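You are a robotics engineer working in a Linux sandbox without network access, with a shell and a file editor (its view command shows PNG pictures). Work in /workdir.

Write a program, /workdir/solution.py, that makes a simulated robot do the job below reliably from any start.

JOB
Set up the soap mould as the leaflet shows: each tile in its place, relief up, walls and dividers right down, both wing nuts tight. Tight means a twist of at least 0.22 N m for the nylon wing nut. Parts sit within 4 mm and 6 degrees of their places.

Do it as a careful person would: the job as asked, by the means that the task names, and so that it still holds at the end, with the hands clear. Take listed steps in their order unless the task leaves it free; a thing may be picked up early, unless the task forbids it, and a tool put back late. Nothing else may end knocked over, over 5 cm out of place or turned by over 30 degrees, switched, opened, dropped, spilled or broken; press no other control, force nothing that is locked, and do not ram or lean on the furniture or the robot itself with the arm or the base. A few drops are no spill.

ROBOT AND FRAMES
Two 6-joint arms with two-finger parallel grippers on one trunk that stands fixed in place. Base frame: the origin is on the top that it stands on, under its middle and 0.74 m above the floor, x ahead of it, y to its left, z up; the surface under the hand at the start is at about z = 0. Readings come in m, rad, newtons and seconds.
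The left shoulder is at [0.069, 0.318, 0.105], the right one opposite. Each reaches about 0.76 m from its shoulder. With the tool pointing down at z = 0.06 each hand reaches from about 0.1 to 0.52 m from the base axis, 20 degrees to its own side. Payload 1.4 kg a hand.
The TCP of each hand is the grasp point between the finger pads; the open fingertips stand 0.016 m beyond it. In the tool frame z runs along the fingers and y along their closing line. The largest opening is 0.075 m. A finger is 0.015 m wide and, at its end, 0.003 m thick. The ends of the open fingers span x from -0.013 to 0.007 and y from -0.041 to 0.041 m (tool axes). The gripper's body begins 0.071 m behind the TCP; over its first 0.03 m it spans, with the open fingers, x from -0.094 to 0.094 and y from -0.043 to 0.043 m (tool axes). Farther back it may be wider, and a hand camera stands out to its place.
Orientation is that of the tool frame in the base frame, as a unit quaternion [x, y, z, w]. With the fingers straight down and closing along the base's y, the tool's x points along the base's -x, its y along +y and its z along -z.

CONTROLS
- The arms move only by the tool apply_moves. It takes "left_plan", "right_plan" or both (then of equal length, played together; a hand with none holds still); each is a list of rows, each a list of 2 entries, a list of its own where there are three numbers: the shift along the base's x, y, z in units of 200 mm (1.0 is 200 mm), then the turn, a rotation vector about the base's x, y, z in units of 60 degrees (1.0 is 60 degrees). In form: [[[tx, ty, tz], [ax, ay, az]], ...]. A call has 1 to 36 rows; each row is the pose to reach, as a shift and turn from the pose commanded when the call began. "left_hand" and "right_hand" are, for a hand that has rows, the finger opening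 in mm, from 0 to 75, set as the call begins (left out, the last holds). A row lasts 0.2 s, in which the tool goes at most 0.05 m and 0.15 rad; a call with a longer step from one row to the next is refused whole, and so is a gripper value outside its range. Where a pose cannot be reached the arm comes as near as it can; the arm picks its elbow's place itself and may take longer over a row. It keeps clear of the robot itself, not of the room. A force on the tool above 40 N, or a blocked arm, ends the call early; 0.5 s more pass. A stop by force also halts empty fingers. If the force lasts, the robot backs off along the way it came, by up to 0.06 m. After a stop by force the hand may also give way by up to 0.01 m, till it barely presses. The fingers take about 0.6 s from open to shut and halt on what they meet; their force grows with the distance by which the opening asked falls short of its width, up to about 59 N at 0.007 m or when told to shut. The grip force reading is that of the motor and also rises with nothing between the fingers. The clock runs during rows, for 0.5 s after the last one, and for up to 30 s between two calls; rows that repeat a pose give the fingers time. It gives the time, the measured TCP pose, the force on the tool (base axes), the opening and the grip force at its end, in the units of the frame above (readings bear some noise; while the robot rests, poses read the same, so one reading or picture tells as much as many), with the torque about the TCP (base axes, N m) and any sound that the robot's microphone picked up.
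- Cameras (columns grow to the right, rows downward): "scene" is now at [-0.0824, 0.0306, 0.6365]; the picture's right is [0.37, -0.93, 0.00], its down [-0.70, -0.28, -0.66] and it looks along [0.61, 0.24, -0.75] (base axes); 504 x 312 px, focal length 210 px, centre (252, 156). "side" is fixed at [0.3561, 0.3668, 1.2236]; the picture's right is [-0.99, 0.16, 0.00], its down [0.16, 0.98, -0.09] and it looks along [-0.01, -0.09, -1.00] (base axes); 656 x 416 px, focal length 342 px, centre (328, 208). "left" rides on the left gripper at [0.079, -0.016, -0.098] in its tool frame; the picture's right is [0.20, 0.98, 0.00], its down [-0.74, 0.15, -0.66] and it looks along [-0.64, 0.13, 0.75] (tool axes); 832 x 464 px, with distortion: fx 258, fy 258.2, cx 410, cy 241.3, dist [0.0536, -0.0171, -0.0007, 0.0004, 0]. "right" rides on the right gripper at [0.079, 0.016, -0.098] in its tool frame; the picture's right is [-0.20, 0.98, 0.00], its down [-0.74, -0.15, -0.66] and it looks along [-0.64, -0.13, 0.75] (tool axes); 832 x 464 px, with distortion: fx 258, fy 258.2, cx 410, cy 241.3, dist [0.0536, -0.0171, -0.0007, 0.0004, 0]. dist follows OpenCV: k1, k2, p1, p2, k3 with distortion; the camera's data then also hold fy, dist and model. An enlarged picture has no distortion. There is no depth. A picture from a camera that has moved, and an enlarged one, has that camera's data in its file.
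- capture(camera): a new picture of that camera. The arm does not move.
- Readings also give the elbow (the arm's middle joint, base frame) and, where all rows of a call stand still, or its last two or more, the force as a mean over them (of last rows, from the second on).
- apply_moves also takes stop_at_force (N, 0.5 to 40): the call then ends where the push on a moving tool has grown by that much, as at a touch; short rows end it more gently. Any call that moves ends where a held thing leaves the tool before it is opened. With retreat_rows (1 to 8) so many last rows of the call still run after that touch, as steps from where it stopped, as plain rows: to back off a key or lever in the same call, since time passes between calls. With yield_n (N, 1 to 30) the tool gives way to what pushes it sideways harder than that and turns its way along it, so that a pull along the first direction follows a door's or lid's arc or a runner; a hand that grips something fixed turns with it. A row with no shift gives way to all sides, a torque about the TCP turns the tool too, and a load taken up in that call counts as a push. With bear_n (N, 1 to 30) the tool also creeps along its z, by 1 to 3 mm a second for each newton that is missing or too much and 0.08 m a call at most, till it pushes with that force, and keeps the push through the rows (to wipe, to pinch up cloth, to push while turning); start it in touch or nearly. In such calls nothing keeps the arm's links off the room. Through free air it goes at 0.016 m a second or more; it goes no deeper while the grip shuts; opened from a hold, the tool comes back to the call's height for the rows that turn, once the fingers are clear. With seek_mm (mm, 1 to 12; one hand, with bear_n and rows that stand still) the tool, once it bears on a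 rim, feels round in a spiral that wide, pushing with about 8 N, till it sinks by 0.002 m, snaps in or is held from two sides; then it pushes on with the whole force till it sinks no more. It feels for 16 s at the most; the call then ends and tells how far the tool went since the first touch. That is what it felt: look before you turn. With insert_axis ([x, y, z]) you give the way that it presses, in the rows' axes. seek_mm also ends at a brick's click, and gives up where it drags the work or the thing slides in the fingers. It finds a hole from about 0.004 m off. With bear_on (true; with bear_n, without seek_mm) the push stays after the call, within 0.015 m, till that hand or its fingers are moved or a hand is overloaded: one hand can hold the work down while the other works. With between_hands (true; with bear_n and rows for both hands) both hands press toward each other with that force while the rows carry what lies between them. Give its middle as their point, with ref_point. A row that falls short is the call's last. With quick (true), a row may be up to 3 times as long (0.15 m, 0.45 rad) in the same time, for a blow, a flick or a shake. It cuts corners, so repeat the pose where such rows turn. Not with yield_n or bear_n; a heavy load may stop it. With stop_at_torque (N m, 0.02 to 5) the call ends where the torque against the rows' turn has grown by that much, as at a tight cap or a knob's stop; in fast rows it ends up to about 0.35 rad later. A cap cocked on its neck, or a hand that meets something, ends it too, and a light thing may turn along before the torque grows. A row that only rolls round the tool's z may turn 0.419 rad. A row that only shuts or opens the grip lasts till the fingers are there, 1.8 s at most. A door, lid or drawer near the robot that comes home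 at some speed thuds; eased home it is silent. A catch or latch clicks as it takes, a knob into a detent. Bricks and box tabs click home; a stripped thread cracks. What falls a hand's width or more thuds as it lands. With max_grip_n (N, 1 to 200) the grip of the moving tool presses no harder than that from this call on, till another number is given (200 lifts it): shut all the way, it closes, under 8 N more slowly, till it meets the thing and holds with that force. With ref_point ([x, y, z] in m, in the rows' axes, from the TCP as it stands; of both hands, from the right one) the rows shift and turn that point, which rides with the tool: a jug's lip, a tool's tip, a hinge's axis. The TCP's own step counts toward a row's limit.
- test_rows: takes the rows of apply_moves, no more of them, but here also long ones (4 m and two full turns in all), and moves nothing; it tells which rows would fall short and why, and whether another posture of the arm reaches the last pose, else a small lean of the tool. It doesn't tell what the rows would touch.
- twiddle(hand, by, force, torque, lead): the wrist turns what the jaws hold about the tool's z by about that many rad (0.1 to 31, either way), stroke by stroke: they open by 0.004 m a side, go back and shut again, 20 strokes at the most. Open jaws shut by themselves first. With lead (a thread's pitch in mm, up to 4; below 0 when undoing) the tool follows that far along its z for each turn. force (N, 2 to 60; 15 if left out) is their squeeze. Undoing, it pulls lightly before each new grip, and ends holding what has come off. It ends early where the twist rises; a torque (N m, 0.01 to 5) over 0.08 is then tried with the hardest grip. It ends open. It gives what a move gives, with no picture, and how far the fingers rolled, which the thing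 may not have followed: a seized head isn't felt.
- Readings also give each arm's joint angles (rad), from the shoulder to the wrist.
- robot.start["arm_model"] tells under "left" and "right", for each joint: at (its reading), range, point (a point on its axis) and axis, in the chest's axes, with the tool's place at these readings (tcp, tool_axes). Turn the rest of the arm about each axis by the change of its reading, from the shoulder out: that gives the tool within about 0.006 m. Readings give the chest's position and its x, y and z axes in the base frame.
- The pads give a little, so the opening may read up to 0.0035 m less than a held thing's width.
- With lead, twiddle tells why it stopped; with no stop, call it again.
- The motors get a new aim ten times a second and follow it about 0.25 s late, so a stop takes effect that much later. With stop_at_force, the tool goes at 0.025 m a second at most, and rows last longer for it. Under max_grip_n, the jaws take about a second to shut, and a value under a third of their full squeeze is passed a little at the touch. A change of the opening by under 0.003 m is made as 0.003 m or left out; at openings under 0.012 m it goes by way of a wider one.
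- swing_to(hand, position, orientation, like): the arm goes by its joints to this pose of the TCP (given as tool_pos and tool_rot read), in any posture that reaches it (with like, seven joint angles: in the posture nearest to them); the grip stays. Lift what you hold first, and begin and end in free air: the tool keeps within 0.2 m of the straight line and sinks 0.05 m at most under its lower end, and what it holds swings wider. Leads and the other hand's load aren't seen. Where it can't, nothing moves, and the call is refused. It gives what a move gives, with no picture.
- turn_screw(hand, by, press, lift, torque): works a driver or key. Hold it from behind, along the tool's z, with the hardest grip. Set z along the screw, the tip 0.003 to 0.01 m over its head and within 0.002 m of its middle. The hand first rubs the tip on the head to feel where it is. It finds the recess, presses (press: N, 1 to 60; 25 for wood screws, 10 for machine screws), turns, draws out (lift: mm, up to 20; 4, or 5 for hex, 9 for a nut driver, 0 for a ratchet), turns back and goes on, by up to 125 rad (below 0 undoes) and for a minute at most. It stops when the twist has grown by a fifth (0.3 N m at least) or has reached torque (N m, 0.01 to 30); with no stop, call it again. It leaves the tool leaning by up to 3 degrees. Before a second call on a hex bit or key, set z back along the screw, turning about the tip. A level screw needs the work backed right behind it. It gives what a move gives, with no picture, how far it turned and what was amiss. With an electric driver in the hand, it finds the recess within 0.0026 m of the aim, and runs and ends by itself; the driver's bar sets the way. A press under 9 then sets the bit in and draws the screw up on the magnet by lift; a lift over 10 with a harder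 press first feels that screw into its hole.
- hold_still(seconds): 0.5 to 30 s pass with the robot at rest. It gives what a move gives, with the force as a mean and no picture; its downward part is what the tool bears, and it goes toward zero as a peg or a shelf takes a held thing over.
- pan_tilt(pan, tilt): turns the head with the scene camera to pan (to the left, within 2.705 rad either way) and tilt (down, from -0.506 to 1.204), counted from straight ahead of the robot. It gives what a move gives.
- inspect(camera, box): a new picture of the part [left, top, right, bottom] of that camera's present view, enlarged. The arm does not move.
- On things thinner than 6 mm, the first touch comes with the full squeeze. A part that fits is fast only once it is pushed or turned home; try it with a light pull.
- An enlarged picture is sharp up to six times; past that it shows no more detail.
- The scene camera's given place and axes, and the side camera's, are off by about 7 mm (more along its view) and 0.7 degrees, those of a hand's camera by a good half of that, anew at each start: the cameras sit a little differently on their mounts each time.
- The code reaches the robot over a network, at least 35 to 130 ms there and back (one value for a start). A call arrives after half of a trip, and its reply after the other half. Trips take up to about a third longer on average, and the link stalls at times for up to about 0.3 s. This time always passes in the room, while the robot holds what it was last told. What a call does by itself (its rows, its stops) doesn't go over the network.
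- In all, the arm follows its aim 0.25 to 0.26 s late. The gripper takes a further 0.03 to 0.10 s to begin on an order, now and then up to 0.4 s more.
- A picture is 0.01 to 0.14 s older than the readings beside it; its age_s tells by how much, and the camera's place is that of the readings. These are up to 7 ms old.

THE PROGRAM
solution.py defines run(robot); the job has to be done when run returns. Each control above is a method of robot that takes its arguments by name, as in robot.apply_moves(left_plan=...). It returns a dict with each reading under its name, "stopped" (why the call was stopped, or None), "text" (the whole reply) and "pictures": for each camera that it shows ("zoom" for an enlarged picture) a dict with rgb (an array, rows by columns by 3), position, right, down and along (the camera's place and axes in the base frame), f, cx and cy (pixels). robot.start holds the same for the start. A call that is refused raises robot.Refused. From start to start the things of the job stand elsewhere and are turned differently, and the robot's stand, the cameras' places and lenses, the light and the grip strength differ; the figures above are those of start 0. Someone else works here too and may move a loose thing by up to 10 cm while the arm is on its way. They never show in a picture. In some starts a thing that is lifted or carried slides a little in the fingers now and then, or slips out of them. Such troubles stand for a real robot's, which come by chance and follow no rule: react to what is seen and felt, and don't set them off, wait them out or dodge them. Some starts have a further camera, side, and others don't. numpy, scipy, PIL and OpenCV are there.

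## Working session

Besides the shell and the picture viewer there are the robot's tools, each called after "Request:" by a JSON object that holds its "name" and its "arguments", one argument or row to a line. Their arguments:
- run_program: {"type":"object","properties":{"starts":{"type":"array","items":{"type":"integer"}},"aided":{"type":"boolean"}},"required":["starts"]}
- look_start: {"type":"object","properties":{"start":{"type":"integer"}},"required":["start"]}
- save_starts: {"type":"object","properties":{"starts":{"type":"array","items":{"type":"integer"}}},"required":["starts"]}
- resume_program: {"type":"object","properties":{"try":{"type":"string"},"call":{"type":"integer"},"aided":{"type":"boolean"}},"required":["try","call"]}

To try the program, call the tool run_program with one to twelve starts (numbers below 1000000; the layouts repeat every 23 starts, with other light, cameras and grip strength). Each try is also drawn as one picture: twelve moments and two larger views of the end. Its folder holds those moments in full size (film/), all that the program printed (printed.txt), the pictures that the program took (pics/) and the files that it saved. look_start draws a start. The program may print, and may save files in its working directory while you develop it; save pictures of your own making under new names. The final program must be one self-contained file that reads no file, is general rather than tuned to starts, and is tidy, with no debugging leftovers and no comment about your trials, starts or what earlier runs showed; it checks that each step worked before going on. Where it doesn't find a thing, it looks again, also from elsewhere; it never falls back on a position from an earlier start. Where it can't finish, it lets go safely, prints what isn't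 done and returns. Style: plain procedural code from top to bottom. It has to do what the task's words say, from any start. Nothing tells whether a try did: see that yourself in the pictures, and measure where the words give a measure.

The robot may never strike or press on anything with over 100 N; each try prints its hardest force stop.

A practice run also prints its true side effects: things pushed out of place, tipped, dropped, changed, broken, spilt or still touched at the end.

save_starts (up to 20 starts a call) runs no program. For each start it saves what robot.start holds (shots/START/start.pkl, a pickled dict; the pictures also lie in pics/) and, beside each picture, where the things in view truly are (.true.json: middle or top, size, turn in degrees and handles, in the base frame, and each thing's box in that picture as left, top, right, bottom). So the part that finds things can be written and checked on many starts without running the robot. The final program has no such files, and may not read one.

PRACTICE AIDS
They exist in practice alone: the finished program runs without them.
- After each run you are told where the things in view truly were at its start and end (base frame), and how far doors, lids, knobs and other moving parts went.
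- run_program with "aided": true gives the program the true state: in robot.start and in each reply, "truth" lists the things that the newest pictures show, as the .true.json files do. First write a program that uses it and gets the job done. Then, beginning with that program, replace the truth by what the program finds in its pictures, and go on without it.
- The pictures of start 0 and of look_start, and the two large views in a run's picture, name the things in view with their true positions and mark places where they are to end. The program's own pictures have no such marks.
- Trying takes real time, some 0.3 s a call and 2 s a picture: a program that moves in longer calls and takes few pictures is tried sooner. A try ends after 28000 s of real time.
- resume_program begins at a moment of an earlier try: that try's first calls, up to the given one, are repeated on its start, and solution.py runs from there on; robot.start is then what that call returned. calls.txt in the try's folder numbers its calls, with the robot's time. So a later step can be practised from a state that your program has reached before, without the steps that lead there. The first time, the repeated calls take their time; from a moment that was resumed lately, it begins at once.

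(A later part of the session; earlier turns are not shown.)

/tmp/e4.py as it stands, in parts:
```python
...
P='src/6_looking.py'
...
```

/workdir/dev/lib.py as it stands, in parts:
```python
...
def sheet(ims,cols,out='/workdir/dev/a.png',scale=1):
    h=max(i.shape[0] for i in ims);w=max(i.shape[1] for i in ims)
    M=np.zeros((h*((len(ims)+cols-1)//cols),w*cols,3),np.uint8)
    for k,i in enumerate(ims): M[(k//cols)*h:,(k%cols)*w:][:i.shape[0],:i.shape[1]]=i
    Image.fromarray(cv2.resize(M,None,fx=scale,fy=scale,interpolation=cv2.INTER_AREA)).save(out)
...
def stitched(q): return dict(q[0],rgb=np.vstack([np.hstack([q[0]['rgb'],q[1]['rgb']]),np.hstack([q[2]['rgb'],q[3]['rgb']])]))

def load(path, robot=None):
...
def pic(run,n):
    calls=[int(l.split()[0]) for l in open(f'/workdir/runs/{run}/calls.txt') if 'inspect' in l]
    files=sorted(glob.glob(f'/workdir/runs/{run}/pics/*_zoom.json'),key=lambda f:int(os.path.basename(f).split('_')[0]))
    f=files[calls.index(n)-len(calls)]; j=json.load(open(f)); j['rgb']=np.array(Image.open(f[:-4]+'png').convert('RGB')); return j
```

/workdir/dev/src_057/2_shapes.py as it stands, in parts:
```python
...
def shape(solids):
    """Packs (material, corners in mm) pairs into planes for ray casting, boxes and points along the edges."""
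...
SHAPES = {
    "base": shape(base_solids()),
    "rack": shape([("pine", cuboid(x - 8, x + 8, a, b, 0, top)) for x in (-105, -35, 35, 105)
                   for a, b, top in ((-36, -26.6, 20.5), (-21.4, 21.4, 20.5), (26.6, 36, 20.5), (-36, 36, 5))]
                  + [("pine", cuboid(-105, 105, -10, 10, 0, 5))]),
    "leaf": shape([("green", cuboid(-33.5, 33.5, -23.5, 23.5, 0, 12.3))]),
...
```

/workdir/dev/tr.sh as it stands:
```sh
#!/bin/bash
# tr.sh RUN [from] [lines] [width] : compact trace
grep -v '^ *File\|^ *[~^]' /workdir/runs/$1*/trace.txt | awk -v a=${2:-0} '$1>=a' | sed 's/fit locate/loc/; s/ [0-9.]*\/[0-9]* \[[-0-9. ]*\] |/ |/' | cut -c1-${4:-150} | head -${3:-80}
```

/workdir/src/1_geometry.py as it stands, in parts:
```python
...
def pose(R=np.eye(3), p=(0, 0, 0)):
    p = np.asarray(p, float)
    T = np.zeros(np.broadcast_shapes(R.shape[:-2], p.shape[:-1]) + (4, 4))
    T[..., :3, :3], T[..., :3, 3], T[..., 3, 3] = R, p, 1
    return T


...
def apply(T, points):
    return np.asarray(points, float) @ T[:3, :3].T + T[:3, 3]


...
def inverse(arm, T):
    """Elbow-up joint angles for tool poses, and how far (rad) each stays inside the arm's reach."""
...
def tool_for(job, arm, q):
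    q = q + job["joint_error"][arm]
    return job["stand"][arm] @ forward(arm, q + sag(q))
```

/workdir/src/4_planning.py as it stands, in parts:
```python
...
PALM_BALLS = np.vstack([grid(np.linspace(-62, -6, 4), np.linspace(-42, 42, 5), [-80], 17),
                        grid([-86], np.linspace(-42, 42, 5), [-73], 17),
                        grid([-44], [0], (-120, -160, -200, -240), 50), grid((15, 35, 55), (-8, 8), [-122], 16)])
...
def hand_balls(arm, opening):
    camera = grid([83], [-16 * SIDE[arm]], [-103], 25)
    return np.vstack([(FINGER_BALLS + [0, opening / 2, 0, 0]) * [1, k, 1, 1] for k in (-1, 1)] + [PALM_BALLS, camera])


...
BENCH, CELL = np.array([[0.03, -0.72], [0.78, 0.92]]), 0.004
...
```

```bash
cd /workdir && cat src/4_planning.py
```

```text
# ---------------------------------------------------------------- keeping clear of things

def grid(xs, ys, zs, radius):
    return np.array([(x, y, z, radius) for x in xs for y in ys for z in zs], float) / 1000


def finger_balls():
    """Balls (x, y, z, radius) that cover a finger; y counts outward from its pad."""
    balls = []
    for z in (15.5, 13, 10, 7, 4, 1, -2.5, -6, -10):
        back, thickness = -5 - 0.79 * (16 - z), 3.1 + 0.174 * (16 - z)
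        balls.append(grid(np.linspace(back + 0.5, 7, int((7 - back) / 5) + 2), (0.8, thickness - 0.5), [z], 0.5))
    for z, back, thickness in ((-16, -30, 9), (-23, -34, 12), (-31, -40, 15),
                               (-39, -48, 19), (-47, -58, 23), (-55, -72, 27)):
        balls.append(grid(np.linspace(back + 3, 5, int((7 - back) / 9) + 2), (3.5, thickness - 3), [z], 4.5))
    return np.vstack(balls)


FINGER_BALLS = finger_balls()
PALM_BALLS = np.vstack([grid(np.linspace(-62, -6, 4), np.linspace(-42, 42, 5), [-80], 17),
                        grid([-86], np.linspace(-42, 42, 5), [-73], 17),
                        grid([-44], [0], (-120, -160, -200, -240), 50), grid((15, 35, 55), (-8, 8), [-122], 16)])
FOREARM_BALLS, WRIST_BALLS = grid([0], [0], (0, 70, 130, 190, 252), 48), grid((-58, -30, 0), [0], [74], 36)


def hand_balls(arm, opening):
    camera = grid([83], [-16 * SIDE[arm]], [-103], 25)
    return np.vstack([(FINGER_BALLS + [0, opening / 2, 0, 0]) * [1, k, 1, 1] for k in (-1, 1)] + [PALM_BALLS, camera])


def part_balls(kind, in_hand):
    low, high = SHAPES[kind]["box"] * 1000
    balls = grid(*[np.linspace(a, b, int((b - a) / 12) + 2) for a, b in zip(low, high)], 0)
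    balls[:, :3] = apply(in_hand, balls[:, :3])
    return balls


def block_at(T, box):
    """An obstacle: the box (low corner, high corner) in the frame T."""
    box = np.asarray(box, float)
    T, half = T @ pose(p=box.mean(0)), (box[1] - box[0]) / 2
    extent = np.abs(T[:3, :3]) @ half
    return T, half, T[:3, 3] - extent, T[:3, 3] + extent


ROBOT_BOXES = ([(pose(ry(-0.31), (-0.006, 0, 0.15)), [[-0.08, -0.035, -0.05], [0, 0.035, 0.55]]),
                (pose(), [[-0.05, -0.04, 0], [0.025, 0.04, 0.115]]),
                (pose(), [[-0.05, -0.055, 0], [0.055, 0.055, 0.04]])]
               + [(pose(p=arm_foot(arm)), box) for arm in ARMS
                  for box in ([[-0.05, -0.05, 0], [0.06, 0.05, 0.15]], [[-0.04, -0.1, 0], [0.04, 0.1, 0.022]])])
FINGER_BOXES = np.array([[(-18, 0, 0), (7.5, 6.2, 16)], [(-30.5, 0, -16), (7.5, 9, 0)],
                         [(-45, 0, -36), (8, 19, -16)], [(-74, 0, -60), (8, 29, -36)]]) / 1000
BODY_BOXES = np.array([[(-102, -60, -97), (11, 60, -57)], [(-94, -50, -290), (6, 50, -97)],
                       [(0, -41, -140), (108, 41, -78)]]) / 1000
BENCH, CELL = np.array([[0.03, -0.72], [0.78, 0.92]]), 0.004
UNSEEN = block_at(pose(), [[0.12, -1, 0], [1, 1, 0.085]])


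def hand_blocks(T, opening):
    fingers = [np.sort((box + [0, opening / 2, 0]) * [1, k, 1], 0) for box in FINGER_BOXES for k in (-1, 1)]
    return [block_at(T, box) for box in fingers + list(BODY_BOXES)]


def link_blocks(job, arm, q):
    frames = job["stand"][arm] @ links(arm, q + job["joint_error"][arm])
    return [block_at(T, mask["box"]) for T, mask in zip(frames, (LINK_MASK, LINK_MASK, WRIST_MASK))]


def free_of_clutter(clutter, xy):
    """How far each point lies from the bench's edges and from the things on it that are not part of the job."""
    return sample(clutter, (xy - BENCH[0])[..., ::-1] / CELL)


def obstacles(job, without=()):
    blocks = [block_at(job["stand"]["head"] @ T, box) for T, box in ROBOT_BOXES]
    blocks += job["walls"] + [UNSEEN] * (not job["calibrated"])
    for name, T in job["poses"].items():
        if name not in without:
            solid = SHAPES[job["kind"][name]]
            boxes = solid["boxes"] if name in ("base", "rack") else [solid["box"]]
            blocks = blocks + [block_at(T, box) for box in boxes]
    return {"blocks": blocks, "clutter": job["clutter"]}


def clearance(poses, balls, around, most=0.04, bench=True):
    """For each pose, the least gap between the balls that it carries and the bench or the obstacles."""
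    points = balls[:, :3] @ poses[:, :3, :3].transpose(0, 2, 1) + poses[:, None, :3, 3]
    radius, height = np.broadcast_to(balls[:, 3], points.shape[:2]), points[..., 2]
    gap = np.minimum((height - radius).min(1), most) if bench else np.full(len(poses), most)
    if "clutter" in around:
        beside = free_of_clutter(around["clutter"], points[..., :2]) + 0.3 * np.maximum(height - 0.08, 0)
        gap = np.minimum(gap, (np.maximum(beside, height - 0.32) - radius).min(1))
    low, high = (points - radius[..., None]).min(1) - most, (points + radius[..., None]).max(1) + most
    for T, half, block_low, block_high in around.get("blocks", []):
        near = np.nonzero((low < block_high).all(1) & (high > block_low).all(1))[0]
        if len(near):
            out = np.abs((points[near] - T[:3, 3]) @ T[:3, :3]) - half
            distance = norm(np.maximum(out, 0)) + np.minimum(out.max(2), 0)
            gap[near] = np.minimum(gap[near], (distance - radius[near]).min(1))
    return gap


def room_for_arm(job, arm, q, around):
    _, fore, wrist = (job["stand"][arm] @ T for T in links(arm, q + job["joint_error"][arm]))
    return np.minimum(clearance(fore, FOREARM_BALLS, around), clearance(wrist, WRIST_BALLS, around))


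def rise(job, arm, q, height):
    """Joint angles that take the tool from q straight up to a height.

    It leans where the wrist would bend to its limit or the elbow would come nearly straight."""
    T = tool_for(job, arm, q)
    lifts = np.arange(0, max(height - T[2, 3], 0.001), 0.01)
    tools = pose(p=np.outer(lifts, [0, 0, 1])) @ T
    for _ in range(12):
        higher = read_and_true_joints(job, arm, tools)[0]
        strain = np.array([higher[..., 3] - Q_HIGH[3] + 0.03, 0.6 * (0.65 - higher[..., 2])]).max(1)
        excess = np.maximum(strain - np.maximum(strain[:, :1] - 3 * lifts, 0), 0).max(0)
        tools[:, :3, :3] = rot(-0.3 * excess[:, None] * rz(-SIDE[arm] * higher[0, :, 0])[:, :, 1]) @ tools[:, :3, :3]
    return np.vstack([q, np.clip(higher[0, 1:], Q_LOW + 0.02, Q_HIGH - 0.02)])


def route(job, arm, start, end, balls, around):
    """A list of joint angles from start to end that goes up, across and down again, and the room along it.

    Each way has a height, how far the arm draws in, and how much of their turn the joints have made at two corners."""
    rng, best = np.random.default_rng(0), None
    ways = [(height, 0, (0, 1)) for height in (0, 0.07, 0.11, 0.15, 0.19, 0.24, 0.3)]
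    ways += [(0.19, 0.5, (0, 1)), (0.3, 0.9, (0, 1))]
    ways += [(rng.uniform(0.1, 0.28), rng.uniform(0, 0.6), np.sort(rng.random((2, 6)), 0)) for _ in range(40)]
    for n, (height, drawn_in, shares) in enumerate(ways):
        up, down = rise(job, arm, start, height), rise(job, arm, end, height)[::-1]
        corners = np.array([up[-1] + share * (down[0] - up[-1]) for share in (0, *shares, 1)])
        corners[1:3, 1:3] += drawn_in * ([-0.5, 1.9] - corners[1:3, 1:3])
        across = [np.linspace(a, b, int(np.abs(b - a).max() / 0.035) + 2) for a, b in zip(corners, corners[1:])]
        path = np.vstack([up, *across, down])
        tools = tool_for(job, arm, path)
        room = np.minimum(clearance(tools, balls, around), room_for_arm(job, arm, path, around))
        gone = np.r_[0, np.cumsum(norm(np.diff(tools[:, :3, 3], axis=0)) + 0.1 * norm(np.diff(path[:, 3:], axis=0)))]
        wanted = np.minimum(0.02, np.minimum(room[0] - 0.002 + 0.2 * gone, room[-1] - 0.002 + 0.2 * (gone[-1] - gone)))
        lack = (wanted - room).max()
        if best is None or lack < best[2] - 0.001:
            best = path, room, lack
        if best[2] <= (0.001 if n < 8 else 0.005):
            break
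    return best[:2]


# ---------------------------------------------------------------- grasps

def grasps_across(kind, axis, box, anchors, angles, least_area):
    """Tool poses in a part's frame that close along axis on the box (mm), the fingertips at the anchors."""
    box, found = np.array(box, float).reshape(3, 2).T / 1000, []
    pad = np.array([(x, 0, z) for z in np.arange(15, -20, -2.0)
                    for x in np.arange(6.5, -5 - 0.79 * (16 - z), -2.0)]) / 1000
    closing, first = np.eye(3)[axis], np.eye(3)[2 if axis < 2 else 0]
    for sign in (-1, 1):
        for angle in angles:
            along = rot(closing * angle) @ -first
            R = np.c_[np.cross(sign * closing, along), sign * closing, along]
            for anchor in anchors(along):
                T = pose(R, np.array(anchor) / 1000 - R @ [0.001, 0, 0.016])
                touch = apply(T, pad)
                touch = touch[((touch >= box[0]) & (touch <= box[1])).all(1)]
                if len(touch) * 4 >= least_area:
                    off_centre = (touch.mean(0) - middle(kind)) * [1, 1, 0.3]
                    span = max(SHAPES[kind]["box"][1] - SHAPES[kind]["box"][0])
                    cost = 100 / min(len(touch) * 4, 330) + (norm(off_centre) / (0.012 + 0.12 * span)) ** 2
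                    found.append((T, box[1, axis] - box[0, axis], cost + 1.5 * (box[1, axis] - box[0, axis] > 0.06)))
    return found


def grasp_table(kind):
    def at(xs, ys, zs):
        return lambda along: [(x, y, z) for x in xs for y in ys for z in zs]

    def on_wings(along):
        (y, z), (way_y, way_z) = np.abs(along[1:]), np.sign(along[1:])
        if z > 0.88:
            return [[0, 0, 15.5] + 7.5 * along]
        return [(0, way_y * (6.3 - 6.2 * z), 15.5 + way_z * 6.2 * y * min(1, 2 * z))]

    def on_edges(xs, reach):
        return lambda along: [(x, np.sign(along[1]) * (reach - 6.3 * abs(along[0])), 25) for x in xs]

    angles = np.radians(np.arange(0, 360, 7.5 if kind == "nut" else 10))
    if kind in TILES:
        box = (-33.5, 33.5, -23.5, 23.5, 0, 13)
        ways = [(1, box, at((-18, 0, 18), [0], (3.8, 6.5, 9.2)), 70),
                (0, box, at([0], (-10, 0, 10), (3.8, 6.5, 9.2)), 70)]
    elif kind == "wall":
        box = (-140, 140, -7, 7, 0, 50)
        ways = [(1, box, at((-85, -60, -18, 0, 18, 60, 85), [0], [25]), 150),
                (2, box, on_edges((-128, -100, -70, -35, 0, 35, 70, 100, 128), 4.5), 90)]
    elif kind == "block":
        box = (-15, 15, -51, 51, 0, 50)
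        ways = [(0, box, at([0], (-30, -15, 0, 15, 30), (18, 25, 32)), 150),
                (2, box, at((-3, 3), (-36, -20, 20, 36), [25]), 150)]
    elif kind == "long divider":
        box = (-111.5, 111.5, -2, 2, 0, 50)
        ways = [(1, box, at((-70, -12, 0, 12, 70), [0], (18, 25, 32)), 150),
                (2, box, on_edges((-100, -80, -58, -12, 12, 58, 80, 100), 1.2), 20)]
    elif kind == "short divider":
        box = (-55.5, 55.5, -2, 2, 0, 50)
        ways = [(1, box, at((-36, -28, -20, -12, 12, 20, 28, 36), [0], (18, 27, 34)), 150),
                (2, box, on_edges((-46, -32, -18, 18, 32, 46), 1.2), 20)]
    elif kind == "cleat":
        box = (-15, 15, -78, 78, 10, 24)
        ways = [(0, box, at([0], (-60, -40, -20, 0, 20, 40, 60), (13, 16, 19)), 90),
                (2, box, at((-5, 5), (-45, -20, 20, 45), [17]), 120)]
    else:
        ways = [(0, (-19, 19, -7, 7, 10, 21), on_wings, 20)]
    found = [g for axis, box, anchors, area in ways for g in grasps_across(kind, axis, box, anchors, angles, area)]
    tools, widths, costs = (np.array(column) for column in zip(*found))
    body = np.vstack([PALM_BALLS] + [hand_balls(arm, 0)[-1:] for arm in ARMS])
    free = clearance(tools, body, {"blocks": [block_at(pose(), SHAPES[kind]["box"])]}, bench=False) > 0.001
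    upright = np.max([-(turn @ tools)[:, 2, 2] for turn in alike(kind)], 0) > 0.75
    return {"tool": tools[free], "width": widths[free], "cost": costs[free], "upright": upright[free]}


GRASPS = {kind: grasp_table(kind) for kind in ENTRY}
BACK_OFF = shift(0, 0, -0.045)


def grasp_at(kind, a, index):
    return {"arm": ARMS[a], "index": index, "tool": GRASPS[kind]["tool"][index], "width": GRASPS[kind]["width"][index]}


def room_for_hand(arm, tools, width, around):
    """The least gap that the hand, open by width, keeps on its way in to each tool pose."""
    return np.min([clearance(tools @ shift(0, 0, -back), hand_balls(arm, width), around, 0.012, False)
                   for back in (0, 0.02, 0.045)], 0)


def jaws_for(arm, T, width, around):
    """How wide to open around a part: about halfway to its neighbours."""
    extras = np.linspace(0.003, 0.018, 11)
    room = np.array([room_for_hand(arm, T[None], width + extra, around)[0] for extra in extras])
    fitting = np.cumprod(room >= np.minimum(room[0] - 0.0003, extras / 6)).sum()
    return min(width + extras[fitting - 1], 0.075)


def reach_cost(job, arm, tools, lift):
    """What it costs an arm to work at these tool poses and above them; infinite where it cannot."""
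    margin = np.min([joints_for(job, arm, T)[1]
                     for T in (tools, shift(0, 0, lift) @ tools, tools @ shift(0, 0, -0.025))], 0)
    lean = np.arccos(np.clip(-tools[..., 2, 2], -1, 1))
    return np.where((margin > 0.025) & (lean < 1.1),
                    0.1 / np.clip(margin + 0.02, 0.01, 0.3) + (lean / 0.6) ** 2, np.inf)


def roll_of(T):
    return np.arctan(T[2, 0] / T[2, 1])


def as_gripped(kind, T):
    """The pose that a part's grasps go by. The hand follows only part of a lying nut's roll onto one wing."""
    if not lies_flat(kind, T):
        return T
    return pose(T[:3, :3] @ rz(-0.7 * roll_of(T)), np.r_[T[:2, 3], 0.0075 + 0.007 * abs(roll_of(T))])


def grasp_costs(job, name, T, around, seat=False, only=None):
    """The cost of each grasp (arms by grasps) for taking or leaving a part at the pose T."""
    kind = job["kind"][name]
    table = GRASPS[kind]
    tools = as_gripped(kind, T) @ table["tool"]
    costs = (np.array([reach_cost(job, arm, tools, ENTRY[kind] + 0.008 if seat else 0.025) for arm in ARMS])
             + table["cost"] / 2)
    if only is not None:
        costs[~only] = np.inf
    for row, arm in zip(costs, ARMS):
        for width in np.unique(table["width"][np.isfinite(row)]):
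            k = np.nonzero(np.isfinite(row) & (table["width"] == width))[0]
            over_bench = clearance(tools[k], hand_balls(arm, width), {}, 0.004)
            room = room_for_hand(arm, tools[k], width, around)
            room = np.minimum(room, room_for_arm(job, arm, joints_for(job, arm, tools[k])[0], around) - 0.006)
            cramped = ((1 if seat else 3) * (1 - room / 0.012) ** 2
                       + 2 * np.maximum(1 - room / 0.0015, 0) + 0.4 * (1 - over_bench / 0.004) ** 2)
            row[k] += np.where(np.minimum(room, over_bench) > 0.0002, cramped, np.inf)
    return costs


def spots_for(kind, rests, around):
    """Free places on the bench for a part: its poses when let go, its poses at rest, and how cramped each place is.

    rests holds pairs of turns, as let go and as at rest."""
    places = [(x, y) for x in np.arange(0.14, 0.53, 0.035) for y in np.arange(-0.48, 0.6, 0.04)]
    shifts, spots = pose(p=np.c_[places, np.zeros(len(places))]), []
    balls = part_balls(kind, pose())
    for yaw in np.arange(12) * np.pi / 6:
        for held, rest in rests:
            held, rest = (shifts @ resting(kind, rz(yaw) @ R) for R in (held, rest))
            room = clearance(rest, balls, around, bench=False)
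            spots += [(held[k], rest[k], 2 * (1 - room[k] / 0.04) ** 2) for k in np.nonzero(room > 0.014)[0]]
    spots = [spots[k] for k in np.random.default_rng(0).permutation(len(spots))[:900]]
    return [np.array(column) for column in zip(*spots)]


def seat_costs(job, name, seat, around):
    """The poses in which a part fits a seat, and for each the costs of leaving it there."""
    kind = job["kind"][name]
    turns = [pose(rz(a)) for a in np.arange(12) * np.pi / 6] if kind == "nut" else alike(kind)
    goals = [job["poses"]["base"] @ seat @ turn for turn in turns]
    return goals, np.array([grasp_costs(job, name, goal, around, seat=True) for goal in goals])


def shunned(job, kind):
    """An extra cost for each grasp (arms by grasps) that is much like one which has failed."""
    tools = GRASPS[kind]["tool"]
    costs = np.zeros((len(ARMS), len(tools)))
    for failed in job["failed"].get(kind, []):
        change = tools - failed["tool"]
        gap = norm(change[:, :3, 3]) / 0.03 + norm(change[:, :3, :3].reshape(-1, 9))
        costs[ARMS.index(failed["arm"])] += 2 * np.maximum(1 - gap, 0)
    return costs


# ---------------------------------------------------------------- planning a move
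# A plan names a part, a grasp and a goal. There the part goes into a seat, to the other hand or onto the bench.

def plan_by_way_of_bench(job, name, taking, leaving, around):
    """The first of several moves that bring a part to its seat with new grips in between, or None."""
    kind = job["kind"][name]
    table, rests = GRASPS[kind], [(np.eye(3), np.eye(3))]
    if kind == "nut":
        rests = [(rx(a), np.eye(3)) for a in np.radians([-15, 0, 15])] + [(rx(np.pi / 2),) * 2]
    spots = spots_for(kind, [[R @ turn[:3, :3] for R in pair] for pair in rests for turn in alike(kind)], around)
    if not spots or kind in DIVIDERS:
        return None
    held, rest, cramped = spots
    useful = [np.argsort(row)[:min(np.isfinite(row).sum(), 25)] for row in np.vstack([taking, leaving])]
    common = np.argsort(table["cost"] + 9 * ~table["upright"] * (kind != "nut")
                        + np.random.default_rng(0).random(len(table["cost"])))
    for more, most_moves in ((0, 2), (200, 4)):
        k = np.unique(np.concatenate(useful + [common[:more]]))
        put, take = (np.vstack([bench_costs(job, kind, poses[n:n + 100], k) for n in range(0, len(poses), 100)])
                     for poses in (held, rest))
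        to_go = leaving[:, k]
        for _ in range(1, most_moves):
            onward = take + to_go
            total = (taking[:, k] + put).min((1, 2)) + onward.min((1, 2)) + cramped
            best = {"cost": np.inf}
            for n in np.argsort(total)[:40]:
                if best["cost"] <= total[n] + 1.0:
                    break
                only = np.zeros(taking.shape, bool)
                only[:, k] = np.isfinite(onward[n])
                after = (grasp_costs(job, name, rest[n], around, only=only)[:, k] + to_go).min()
                first = taking + grasp_costs(job, name, held[n], around, only=np.isfinite(taking))
                if first.min() + after + cramped[n] < best["cost"]:
                    grasp = grasp_at(kind, *np.unravel_index(first.argmin(), first.shape))
                    best = {"name": name, "grasp": grasp, "goal": held[n], "cost": first.min() + after + cramped[n]}
            if "name" in best:
                return best
            to_go = (put + (onward.min((1, 2)) + cramped)[:, None, None]).min(0)
    return None


def bench_costs(job, kind, poses, k):
    """The costs (poses by arms by grasps) of the grasps k for a part on the bench, as if nothing stood near it."""
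    tools, over_bench = np.array([as_gripped(kind, T) for T in poses])[:, None] @ GRASPS[kind]["tool"][k], {}
    tilts = [tuple(np.round(T[2], 4)) for T in poses]
    for tilt, row in zip(tilts, tools):
        if tilt not in over_bench:
            over_bench[tilt] = np.where(clearance(row, hand_balls("left", 0.05), {}) > 0.0002,
                                        GRASPS[kind]["cost"][k] / 2, np.inf)
    return np.stack([reach_cost(job, arm, tools, 0.025) + [over_bench[tilt] for tilt in tilts] for arm in ARMS], 1)


HAND_OVER_GAP, HAND_OVER_BACK = 0.02, 0.07


def room_between_hands(kind, given, k):
    """How near two hands come when one, with each of the grasps k, takes a part from the other's grasp."""
    tools, widths, room = GRASPS[kind]["tool"][k], GRASPS[kind]["width"][k], np.full(len(k), 0.03)
    for width in np.unique(widths):
        n = widths == width
        for back in shift(0, 0, 0), shift(0, 0, -HAND_OVER_BACK / 2), shift(0, 0, -HAND_OVER_BACK):
            coming = clearance(tools[n] @ back, hand_balls(other_arm(given["arm"]), min(width + HAND_OVER_GAP, 0.075)),
                               {"blocks": hand_blocks(given["tool"], given["width"])}, 0.03, False)
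            going = clearance(inv(tools[n]) @ given["tool"] @ back,
                              hand_balls(given["arm"], min(given["width"] + HAND_OVER_GAP, 0.075)),
                              {"blocks": hand_blocks(pose(), width)}, 0.03, False)
            room[n] = np.min([room[n], coming, going], 0)
    return room


def margin_to_meet(job, arm, tools):
    return np.minimum(joints_for(job, arm, tools)[1], joints_for(job, arm, tools @ shift(0, 0, -HAND_OVER_BACK))[1])


def room_to_meet(job, tools, around):
    """The least gap that both arms keep from each other's links and all else, at these tool poses or drawn back."""
    room = []
    for arm in ARMS:
        other, poses = other_arm(arm), np.array([tools[arm], tools[arm] @ shift(0, 0, -HAND_OVER_BACK)])
        near = dict(around, blocks=around["blocks"] + link_blocks(job, other, joints_for(job, other, tools[other])[0]))
        room += [clearance(poses, hand_balls(arm, 0.06), near),
                 room_for_arm(job, arm, joints_for(job, arm, poses)[0], near)]
    return np.min(room)


def plan_by_way_of_other_hand(job, name, taking, leaving, around):
    """A move that passes a part from hand to hand in the air, so that it can be turned any way; or None."""
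    kind, rng = job["kind"][name], np.random.default_rng(job["setbacks"])
    table, options = GRASPS[kind], []
    onward = np.minimum(leaving, np.where(table["upright"], 12 + table["cost"], np.inf))
    airborne = pose(Rotation.random(12000, rng).as_matrix(),
                    rng.uniform((0.18, -0.25, 0.08), (0.46, 0.3, 0.26), (12000, 3)))
    reached = [airborne[margin_to_meet(job, arm, airborne) > 0.12] for arm in ARMS]
    for flat in np.argsort((taking + 2.5 * rng.random(taking.shape)).ravel())[:min(np.isfinite(taking).sum(), 20)]:
        a, g = np.unravel_index(flat, taking.shape)
        given = grasp_at(kind, a, g)
        k = np.argsort(onward[1 - a] + rng.random(len(onward[0])))[:min(np.isfinite(onward[1 - a]).sum(), 160)]
        room = room_between_hands(kind, given, k)
        k, room = k[room > 0.007][:40], room[room > 0.007][:40]
        goals = reached[a] @ inv(given["tool"])
        margin = np.minimum(margin_to_meet(job, ARMS[1 - a], goals[:, None] @ table["tool"][k]),
                            margin_to_meet(job, ARMS[a], reached[a])[:, None])
        centre = goals[:, :3, :3] @ middle(kind) + goals[:, :3, 3]
        over_mould = np.clip(1.6 - norm(apply(inv(job["poses"]["base"]), centre)[:, :2] / [0.2, 0.12]), 0, 1)
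        cost = (np.where(margin > 0.08, 0.3 / np.clip(margin, 0.01, 0.4), np.inf)
                + (12 * centre[:, 2] + 2 * over_mould)[:, None])
        cost += taking[a, g] + onward[1 - a, k] + 3 * (1 - room / 0.03) ** 2
        best = np.unravel_index(np.argsort(cost.ravel())[:min(np.isfinite(cost).sum(), 60)], cost.shape)
        for n, m in zip(*best):
            taken = grasp_at(kind, 1 - a, k[m])
            options.append({"name": name, "grasp": given, "goal": goals[n], "next grasp": taken, "cost": cost[n, m]})
    for plan in sorted(options, key=lambda plan: plan["cost"]):
        tools = {grasp["arm"]: plan["goal"] @ grasp["tool"] for grasp in (plan["grasp"], plan["next grasp"])}
        room_for_part = clearance(plan["goal"][None], part_balls(kind, pose()), around)[0]
        if room_for_part > 0.025 and room_to_meet(job, tools, around) > 0.022:
            return plan
    return None


def rough_grasp(job, name):
    """Any grip, askew if need be, on a part that lies too far off or too awkwardly for a proper one; or None."""
    kind, T, rng, n = job["kind"][name], job["poses"][name], np.random.default_rng(job["setbacks"]), 30000
    half = np.ptp(SHAPES[kind]["box"], axis=0) / 2
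    narrow = T[:3, :3].T[half < 0.035]
    closing = np.vstack([rng.choice(np.vstack([narrow, -narrow]), n // 3),
                         rz(rng.uniform(0, 2 * np.pi, n - n // 3))[:, 1]])
    down = closing * closing[:, 2:] - [0, 0, 1] + 1e-9
    along = np.einsum("nij,nj->ni", rot(closing * rng.uniform(-1.1, 1.1, (n, 1))), down / norm(down)[:, None])
    tips, across = rng.uniform(-1, 1, (n, 3)) * np.maximum(0.8 * half, half - 0.006), closing @ T[:3, :3] + 1e-9
    ends = np.sort([(-half - tips) / across, (half - tips) / across], 0)
    tips = apply(T, middle(kind) + tips + across * (ends[0].max(1) + ends[1].min(1))[:, None] / 2)
    R = np.stack([np.cross(closing, along), closing, along], -1)
    tools = pose(R, tips - R @ [0.001, 0, 0.016])
    skew = np.arccos(np.minimum(np.abs(closing @ narrow.T).max(1), 1))
    off_centre = norm(tips - 0.008 * along - apply(T, middle(kind)))
    fitness = (skew / 0.4) ** 2 + (off_centre / (0.005 + 0.25 * half.max())) ** 2
    fitness[tips[:, 2] < 0.0015 + 0.0063 * np.abs(R[:, 2, 0])] = np.inf
    around, best = obstacles(job), {"cost": np.inf}
    for arm in ARMS:
        costs = fitness + reach_cost(job, arm, tools, 0.025)
        k = np.argsort(costs)[:min(np.isfinite(costs).sum(), 500)]
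        for width in (0.025, 0.045, 0.06, 0.075) if len(k) else ():
            room = np.minimum(room_for_hand(arm, tools[k], width, around),
                              room_for_arm(job, arm, joints_for(job, arm, tools[k])[0], around))
            clear = (room > 0.001) & (clearance(tools[k], hand_balls(arm, width), {}) > 0.0003)
            cost = np.where(clear, costs[k] + 5 * (1 - np.minimum(room / 0.006, 1)) ** 2, np.inf)
            if cost.min() < best["cost"]:
                tool = inv(as_gripped(kind, T)) @ tools[k[cost.argmin()]]
                best = {"arm": arm, "index": None, "tool": tool, "width": width - 0.003, "cost": cost.min()}
    return best if "arm" in best else None


def plan_aside(job, name, grasp):
    """A move that lays a part at a free place within easy reach, if possible much as it is turned now; or None."""
    kind, T, arm, around = job["kind"][name], job["poses"][name], grasp["arm"], obstacles(job, [name])
    level = levelled(kind, T)[0][:3, :3]
    choices = [[(level, level), (T[:3, :3], level)]]
    choices += [[(R @ turn[:3, :3],) * 2 for turn in alike(kind)] for R in rest_turns(kind)]
    for held, rest, cramped in filter(None, (spots_for(kind, rests, around) for rests in choices)):
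        tools = np.array([as_gripped(kind, goal) for goal in held]) @ grasp["tool"]
        centre, let_go_at = (poses[:, :3, :3] @ middle(kind) + poses[:, :3, 3] for poses in (rest, held))
        cost = reach_cost(job, arm, tools, 0.025) + 2 * cramped + 20 * (let_go_at - centre)[:, 2]
        cost += 4 * norm(centre - T[:3, 3]) + 40 * np.maximum(np.abs(norm(centre - arm_foot(arm)) - 0.3) - 0.06, 0)
        cost[clearance(tools, hand_balls(arm, grasp["width"]), {}) < -0.003] = np.inf
        for k in np.argsort(cost)[:np.isfinite(cost).sum()]:
            q = joints_for(job, arm, tools[k:k + 1])[0]
            if min(room_for_hand(arm, tools[k:k + 1], 0.075, around)[0], room_for_arm(job, arm, q, around)[0]) > 0.008:
                return {"name": name, "grasp": grasp, "goal": held[k], "cost": cost[k], "rough": True}
    return None


def plan_move(job, names, seats):
    """The best next move for one of the named parts toward one of the seats (kind, pose on the base), or None."""
    options, known, held = [], {}, job["held"]
    for name in names:
        kind, around = job["kind"][name], obstacles(job, [name])
        taking = shunned(job, kind) + (np.inf if held else grasp_costs(job, name, job["poses"][name], around))
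        if held and held["index"] is not None and held["setbacks"] < 2:
            taking[ARMS.index(held["arm"]), held["index"]] = 0
        for n in [n for n, (other, _) in enumerate(seats) if other == kind]:
            known[n] = known.get(n) or seat_costs(job, name, seats[n][1], around)
            goals, leaving = known[n]
            total = taking + leaving
            k, a, g = np.unravel_index(total.argmin(), total.shape)
            plan = {"name": name, "grasp": grasp_at(kind, a, g),
                    "goal": goals[k], "seat": seats[n][1], "cost": total.min()}
            options.append((plan, taking, leaving.min(0) + shunned(job, kind), around))
    options = [option for option in options if np.isfinite(option[1].min() + option[2].min())]
    options.sort(key=lambda option: (option[0]["cost"], option[1].min() + option[2].min()))
    for plan, taking, leaving, around in options:
        detour = plan["cost"] > 9 and plan_by_way_of_bench(job, plan["name"], taking, leaving, around)
        if detour and detour["cost"] / 2 + 2 < plan["cost"]:
            return detour
        if np.isfinite(plan["cost"]):
            return plan
    for plan, taking, leaving, around in options:
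        plan = plan_by_way_of_other_hand(job, plan["name"], taking, leaving, around)
        if plan:
            return plan
    for name in names:
        grasp = held or rough_grasp(job, name)
        plan = grasp and plan_aside(job, name, grasp)
        if plan:
            return plan
    return None
```

```bash
cd /workdir && dev/tr.sh 064_start134 480 22 200; dev/tr.sh 064_start137 186 90 170
```

```text
482 loc x1 left | cleat 1 0.90/191 [-0.6 -0.5 -0.3 0.1 -0.2 0.3]
482 misfit cleat [1.2 -0.1] [-0.6 -0.5 -0.3 0.1 -0.2 0.3]
482 ==== next_move t=766 real=731 placed=14 422MB
482 plan_move cleat 2 left gNone rough cost 2.4 [174 559 0]
484 fit sight x3 left | cleat 2 0.00/257 [0. 0. 0. 0. 0. 0.]
484 sight SETBACK the cleat is not where it was seen
484 !!!! the cleat is not where it was seen
484 ==== take_stock t=776 real=739 placed=14 422MB
497 fit find_group x1 head | cleat 1 0.83/248 [-0.3 -0.2 0.1 0.3 -0.1 0. ]
497 find_group base 0.8344234355632814
497 out_of_place []
497 out_of_place []
510 survey 4 views cleat 2:0.91[496 771 0]
510 best_guess cleat 2 head 7 0.99 [495 771 0] up[0. 0. 100.] yaw 43 2s
510 fit guess_head x37 
515 best_guess cleat 2 left 3 0.69 [493 771 0] up[0. 0. 100.] yaw 42 2s
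515 fit guess_left x14 
515 misfit cleat [506.1 -58. ] [423.3 -153.2 -58.2 -0.2 0.2 133.6]
515 ==== next_move t=825 real=779 placed=14 422MB
515 plan_move cleat 2 left gNone rough cost 4.2 [210 559 0]
517 fit sight x3 left | cleat 2 0.59/325 [0. 0. 0. 0. 0. 0.1]
523 line_up [-0.3 1.2 1. 0.2 -0.1 -0.1] F[-4 -3 0] lag[-1 -1 -6]
186 marks right flower 2 1 [0.0, -0.42]
186 fit sight x1 right | flower 2 0.99/193 [0.3 0.4 0. -0.1 0.1 0.1]
195 line_up [5.2 0.9 7.2 0.5 -1.7 0.4] F[1 -2 11] lag[-23 4 -53]
196 reach [3.1 -5. 23.5 -0.2 -3.2 -0.6] F[2 -3 8] lag[-19 9 -39] q[-1.7 10.4 8.2 10.3 10. 18.5]
197 reach [3. -0.5 23.4 -0.5 -3. -0.3] F[-1 -3 8] lag[-19 9 -39] q[-1.6 10.5 8.2 10.4 10. 18.5]
198 reach [3. -0.2 23.5 -0.4 -3.1 -0.3] F[-2 -2 5] lag[-19 9 -39] q[-1.6 10.4 8.2 10.3 10. 18.5]
199 reach [3.3 -0.1 24.1 -0.1 -2.9 -0.3] F[3 -3 7] lag[-19 10 -40] q[-1.6 10.5 8.1 10.4 10. 18.5]
200 reach [3.2 0.1 23.8 -0.1 -2.9 -0.3] F[1 -2 7] lag[-19 9 -40] q[-1.6 10.5 8.1 10.4 10. 18.5]
200 !!!! the fingers do not get around the flower
200 ==== take_stock t=361 real=347 placed=5 433MB
213 fit find_group x1 head | leaf 1 0.97/102 [0.1 0.1 0. 0. 0. -0.2]
213 find_group base 0.9386965770413088
213 out_of_place []
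213 out_of_place []
213 survey 2 views flower 2:0.96[633 -262 0]
213 marks head flower 2 0 [0.31, 0.0]
213 marks head flower 2 0 [0.0, -0.13]
213 marks head flower 2 -1 [0.74, 0.0]
213 marks head flower 2 0 [0.0, -0.61]
213 marks head flower 2 -1 [0.42, 0.0]
213 marks head flower 2 0 [0.0, -0.71]
213 best_guess flower 2 head 7 0.98 [633 -262 0] up[0. 1. 100.] yaw 156 1s
213 fit guess_head x17 
217 marks right flower 2 1 [0.0, -0.85]
217 marks right flower 2 1 [0.0, -0.88]
217 marks right flower 2 1 [0.0, -0.86]
217 marks right flower 2 1 [0.0, -0.88]
217 marks right flower 2 1 [0.0, -0.87]
217 marks right flower 2 1 [0.0, -0.88]
217 marks right flower 2 1 [0.0, -0.88]
217 marks right flower 2 1 [0.0, -0.88]
217 marks right flower 2 1 [0.0, -0.69]
217 marks right flower 2 1 [0.0, -0.57]
217 marks right flower 2 1 [0.0, -0.81]
217 marks right flower 2 1 [0.0, -0.11]
217 best_guess flower 2 right 6 0.90 [630 -263 2] up[0. -1. 100.] yaw -23 1s
217 fit guess_right x14 
217 out_of_place []
217 misfit flower [433.8 -14.7] [238.5 -338.2 -15.1 -0.7 0.5 -29.2]
217 ==== next_move t=390 real=372 placed=5 433MB
217 plan_move flower 2 right gNone rough cost 2.2 [419 -280 0]
219 marks right flower 2 1 [0.0, -0.4]
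219 fit sight x1 right | flower 2 0.98/194 [0.1 0.2 -1.8 -0.4 -0.1 0.1]
228 line_up SETBACK the right hand meets something while lining up
228 !!!! the right hand meets something while lining up
228 ==== take_stock t=417 real=387 placed=5 433MB
241 fit find_group x1 head | leaf 1 0.97/100 [0.1 0.1 0. 0. 0. -0.2]
241 find_group base 0.9397661801590633
241 out_of_place []
241 out_of_place []
241 survey 2 views flower 2:0.95[633 -262 0]
241 marks head flower 2 0 [0.14, 0.0]
241 marks head flower 2 0 [0.0, -0.68]
241 marks head flower 2 0 [0.0, -0.58]
241 best_guess flower 2 head 6 0.98 [634 -262 0] up[0. 1. 100.] yaw 156 1s
241 fit guess_head x15 
245 marks right flower 2 1 [0.0, -0.89]
245 marks right flower 2 1 [0.0, -0.87]
245 marks right flower 2 1 [0.0, -0.88]
245 marks right flower 2 1 [0.0, -0.87]
245 marks right flower 2 1 [0.0, -0.88]
245 marks right flower 2 1 [0.0, -0.87]
245 marks right flower 2 1 [0.0, -0.89]
245 marks right flower 2 1 [0.0, -0.87]
245 marks right flower 2 1 [0.0, -0.81]
245 marks right flower 2 1 [0.0, -0.55]
245 marks right flower 2 1 [0.0, -0.45]
245 marks right flower 2 1 [0.0, -0.47]
245 marks right flower 2 1 [0.0, -0.5]
245 marks right flower 2 1 [0.0, -0.56]
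245 best_guess flower 2 right 7 0.95 [636 -260 -2] up[-1. -1. 100.] yaw 157 2s
245 fit guess_right x16 
245 out_of_place []
245 misfit flower [435.8 -20.2] [244.9 -335.9 -20.8 0.3 -0.8 -29.4]
245 ==== next_move t=444 real=412 placed=5 433MB
245 plan_move flower 2 right gNone rough cost 2.2 [419 -280 0]
247 marks right flower 2 1 [0.0, -0.4]
247 fit sight x1 right | flower 2 0.98/194 [-0.3 -0.2 0.9 -0.7 2. 0.2]
256 line_up [4.4 1.9 9.2 0.8 -1.9 0.4] F[-2 0 11] lag[-26 -7 -68]
257 reach [1.4 -4.5 26. -0.9 -2.9 -0.8] F[-1 0 8] lag[-17 -3 -42] q[-1.6 10.5 7.6 11. 10.5 18.5]
258 reach [1.7 -3.8 26.3 -0.9 -2.8 -0.6] F[-1 0 7] lag[-18 1 -42] q[-1.5 10.6 7.5 11.1 10.5 18.5]
259 reach [1.3 -3. 26.1 -0.6 -2.9 -0.6] F[-5 -1 7] lag[-17 4 -42] q[-1.5 10.6 7.6 11.1 10.4 18.5]
260 reach [1.7 -2.5 26.6 -0.5 -2.8 -0.5] F[-1 -2 6] lag[-18 7 -43] q[-1.5 10.6 7.5 11.1 10.4 18.5]
261 reach [1.7 -2.2 26.7 -0.3 -2.7 -0.4] F[-3 -2 7] lag[-18 9 -43] q[-1.5 10.6 7.4 11.2 10.4 18.5]
261 !!!! the fingers do not get around the flower
261 ==== take_stock t=475 real=429 placed=5 433MB
274 fit find_group x1 head | leaf 1 0.97/101 [0. 0. 0. 0. 0. -0.2]
274 find_group base 0.9358970939010546
274 out_of_place []
274 out_of_place []
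```

```bash
cd /workdir && dev/tr.sh 064_start137 274 80 170 | grep -v marks | head -40; dev/tr.sh 064_start137 183 6 170; ls runs/064_start137/film; python - <<'E'
exec(open('/workdir/dev/lib.py').read())
r='064_start137'
a=pic(r,186)['rgb']; b=pic(r,215)['rgb'] if 0 else None
calls=[int(l.split()[0]) for l in open(f'/workdir/runs/{r}/calls.txt') if 'inspect' in l and 186<=int(l.split()[0])<=218]
print(calls)
job=load(f'runs/{r}/state_0200.pkl')
c=job['clutter']; im=np.zeros(c.shape+(3,),np.uint8); im[c>0]=(200,180,140); im[c<=0]=(60,60,200)
for n,T in job['poses'].items():
    p=apply(T,SHAPES[job['kind'][n]]['points'])[:,:2]; k=((p-BENCH[0])/CELL).astype(int); im[k[:,0].clip(0,c.shape[0]-1),k[:,1].clip(0,c.shape[1]-1)]=0
q=inverse('right',pose(Rotation.from_quat(job['now']['right_tool_rot']).as_matrix(),job['now']['right_tool_pos']))[0]
T=tool_for(job,'right',q); B=hand_balls('right',job['now']['right_opening']); P=apply(T,B[:,:3]); print(T, 'lowest non finger',(P[-len(PALM_BALLS)-1:,2]-B[-len(PALM_BALLS)-1:,3]).min(), 'camera',P[-1], 'finger low',(P[:,2]-B[:,3]).min())
k=((P[:,:2]-BENCH[0])/CELL).astype(int); im[k[:,0].clip(0,c.shape[0]-1),k[:,1].clip(0,c.shape[1]-1)]=(255,0,0)
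im=cv2.resize(im[::-1,::-1],None,fx=2,fy=2,interpolation=0)
sheet([a,im,stitched([pic(r,n) for n in calls[1:5]])['rgb'][:461,176:],pic(r,calls[-1])['rgb']],2)
E
```

```text
274 fit find_group x1 head | leaf 1 0.97/101 [0. 0. 0. 0. 0. -0.2]
274 find_group base 0.9358970939010546
274 out_of_place []
274 out_of_place []
274 survey 2 views flower 2:0.96[633 -262 0]
274 best_guess flower 2 head 7 0.98 [634 -262 0] up[0. 0. 100.] yaw 156 1s
274 fit guess_head x17 
278 best_guess flower 2 right 6 0.95 [633 -263 0] up[0. 0. 100.] yaw -24 2s
278 fit guess_right x14 
278 out_of_place []
278 misfit flower [435.6 -18.3] [241.6 -338. -18.4 0. -0.2 -29.5]
278 ==== next_move t=502 real=453 placed=5 433MB
278 plan_move flower 2 right gNone rough cost 2.3 [419 -280 0]
280 fit sight x1 right | flower 2 0.98/196 [0.2 0.3 0. 0. 0.1 -0.1]
282 line_up [0.8 -0.2 1. 0.1 0. -0.2] F[0 0 0] lag[0 2 -8]
283 reach [0.1 -0.2 5.6 0. -0.7 0.1] F[0 -1 1] lag[0 2 -14] q[-1.5 11. 7.8 10.6 10. 18.5]
284 reach [-0.3 1. -1.7 -0.1 0.1 -0.1] F[-7 1 0] lag[0 1 -12] q[-1.4 11.1 7.9 10.5 10.1 18.6]
285 reach [0.3 0.8 -1.7 0. 0.3 -0.2] F[-4 1 0] lag[-1 0 -10] q[-1.4 11.2 7.7 10.7 10.1 18.6]
286 reach [0.8 0.3 -1.3 0. 0.1 -0.2] F[1 0 2] lag[-1 0 -9] q[-1.5 11.2 7.7 10.7 10.1 18.6]
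287 set_jaws right 0.0 -> 66.4 50.2 at [634.2 -261.1 18.2] F[4 -1 3] lag[-2 -1 -9]
291 line_up [-0.1 -0.1 -0.8 0.2 0. 0. ] F[0 0 0] lag[-1 -2 -4]
293 lower [-0.4 -0.2 1.8 0.1 -0.1 0.2] z 18.1 F[-1 0 3] lag[0 -2 -8]
295 set_jaws right 75.0 -> 75.0 0.0 at [418.2 -279. 18.9] F[1 0 0] lag[0 0 0]
296 ==== take_stock t=543 real=484 placed=5 433MB
309 fit find_group x1 head | leaf 1 0.97/100 [0.1 0.1 0. 0. 0. -0.1]
309 find_group base 0.940255844854787
309 out_of_place []
309 out_of_place []
309 survey 2 views flower 2:0.95[420 -278 0]
309 best_guess flower 2 head 7 0.98 [419 -278 0] up[-1. 1. 100.] yaw 7 1s
309 fit guess_head x17 
313 best_guess flower 2 right 7 0.99 [420 -278 0] up[0. 0. 100.] yaw 7 2s
313 fit guess_right x16 
313 out_of_place []
313 misfit flower [332.1 -17.4] [27.9 -330.5 -17.5 0. -0.1 0.6]
313 ==== next_move t=568 real=508 placed=5 433MB
313 plan_move flower 2 right g559 seat cost 3.4 [358 47 17]
315 fit sight x1 right | flower 2 0.99/205 [0.1 0. 0. 0. 0. -0.3]
318 line_up [1.1 0.1 -1. 0.2 0. 0. ] F[1 0 0] lag[-2 -1 -4]
319 reach [0. -0.6 1.4 0.1 -0.1 -0.1] F[0 0 0] lag[-2 -1 -6] q[0.7 3.1 18.6 7.8 15.8 -0.7]
183 loc x1 right | leaf 1 0.97/171 [0.1 0.4 0.1 0. -0.1 0.1]
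183 misfit leaf [0.4 0.2] [0.1 0.4 0.1 0. -0.1 0.1]
183 ==== next_move t=333 real=331 placed=5 433MB
183 plan_move flower 2 right gNone rough cost 2.3 [419 -279 0]
186 marks right flower 2 1 [0.0, -0.42]
186 fit sight x1 right | flower 2 0.99/193 [0.3 0.4 0. -0.1 0.1 0.1]
00_0s.png
01_64s.png
02_124s.png
03_196s.png
04_274s.png
05_383s.png
06_605s.png
07_838s.png
08_1032s.png
09_1214s.png
10_1498s.png
11_1741s.png
[186, 205, 206, 207, 208, 210, 211, 212, 213, 215, 217]
[[ 0.3   0.92  0.27  0.63]
 [ 0.75 -0.4   0.53 -0.27]
 [ 0.59  0.05 -0.8   0.04]
 [ 0.    0.    0.    1.  ]] lowest non finger 0.032089743377485026 camera [ 0.65 -0.27  0.18] finger low 0.02546921260541116
```

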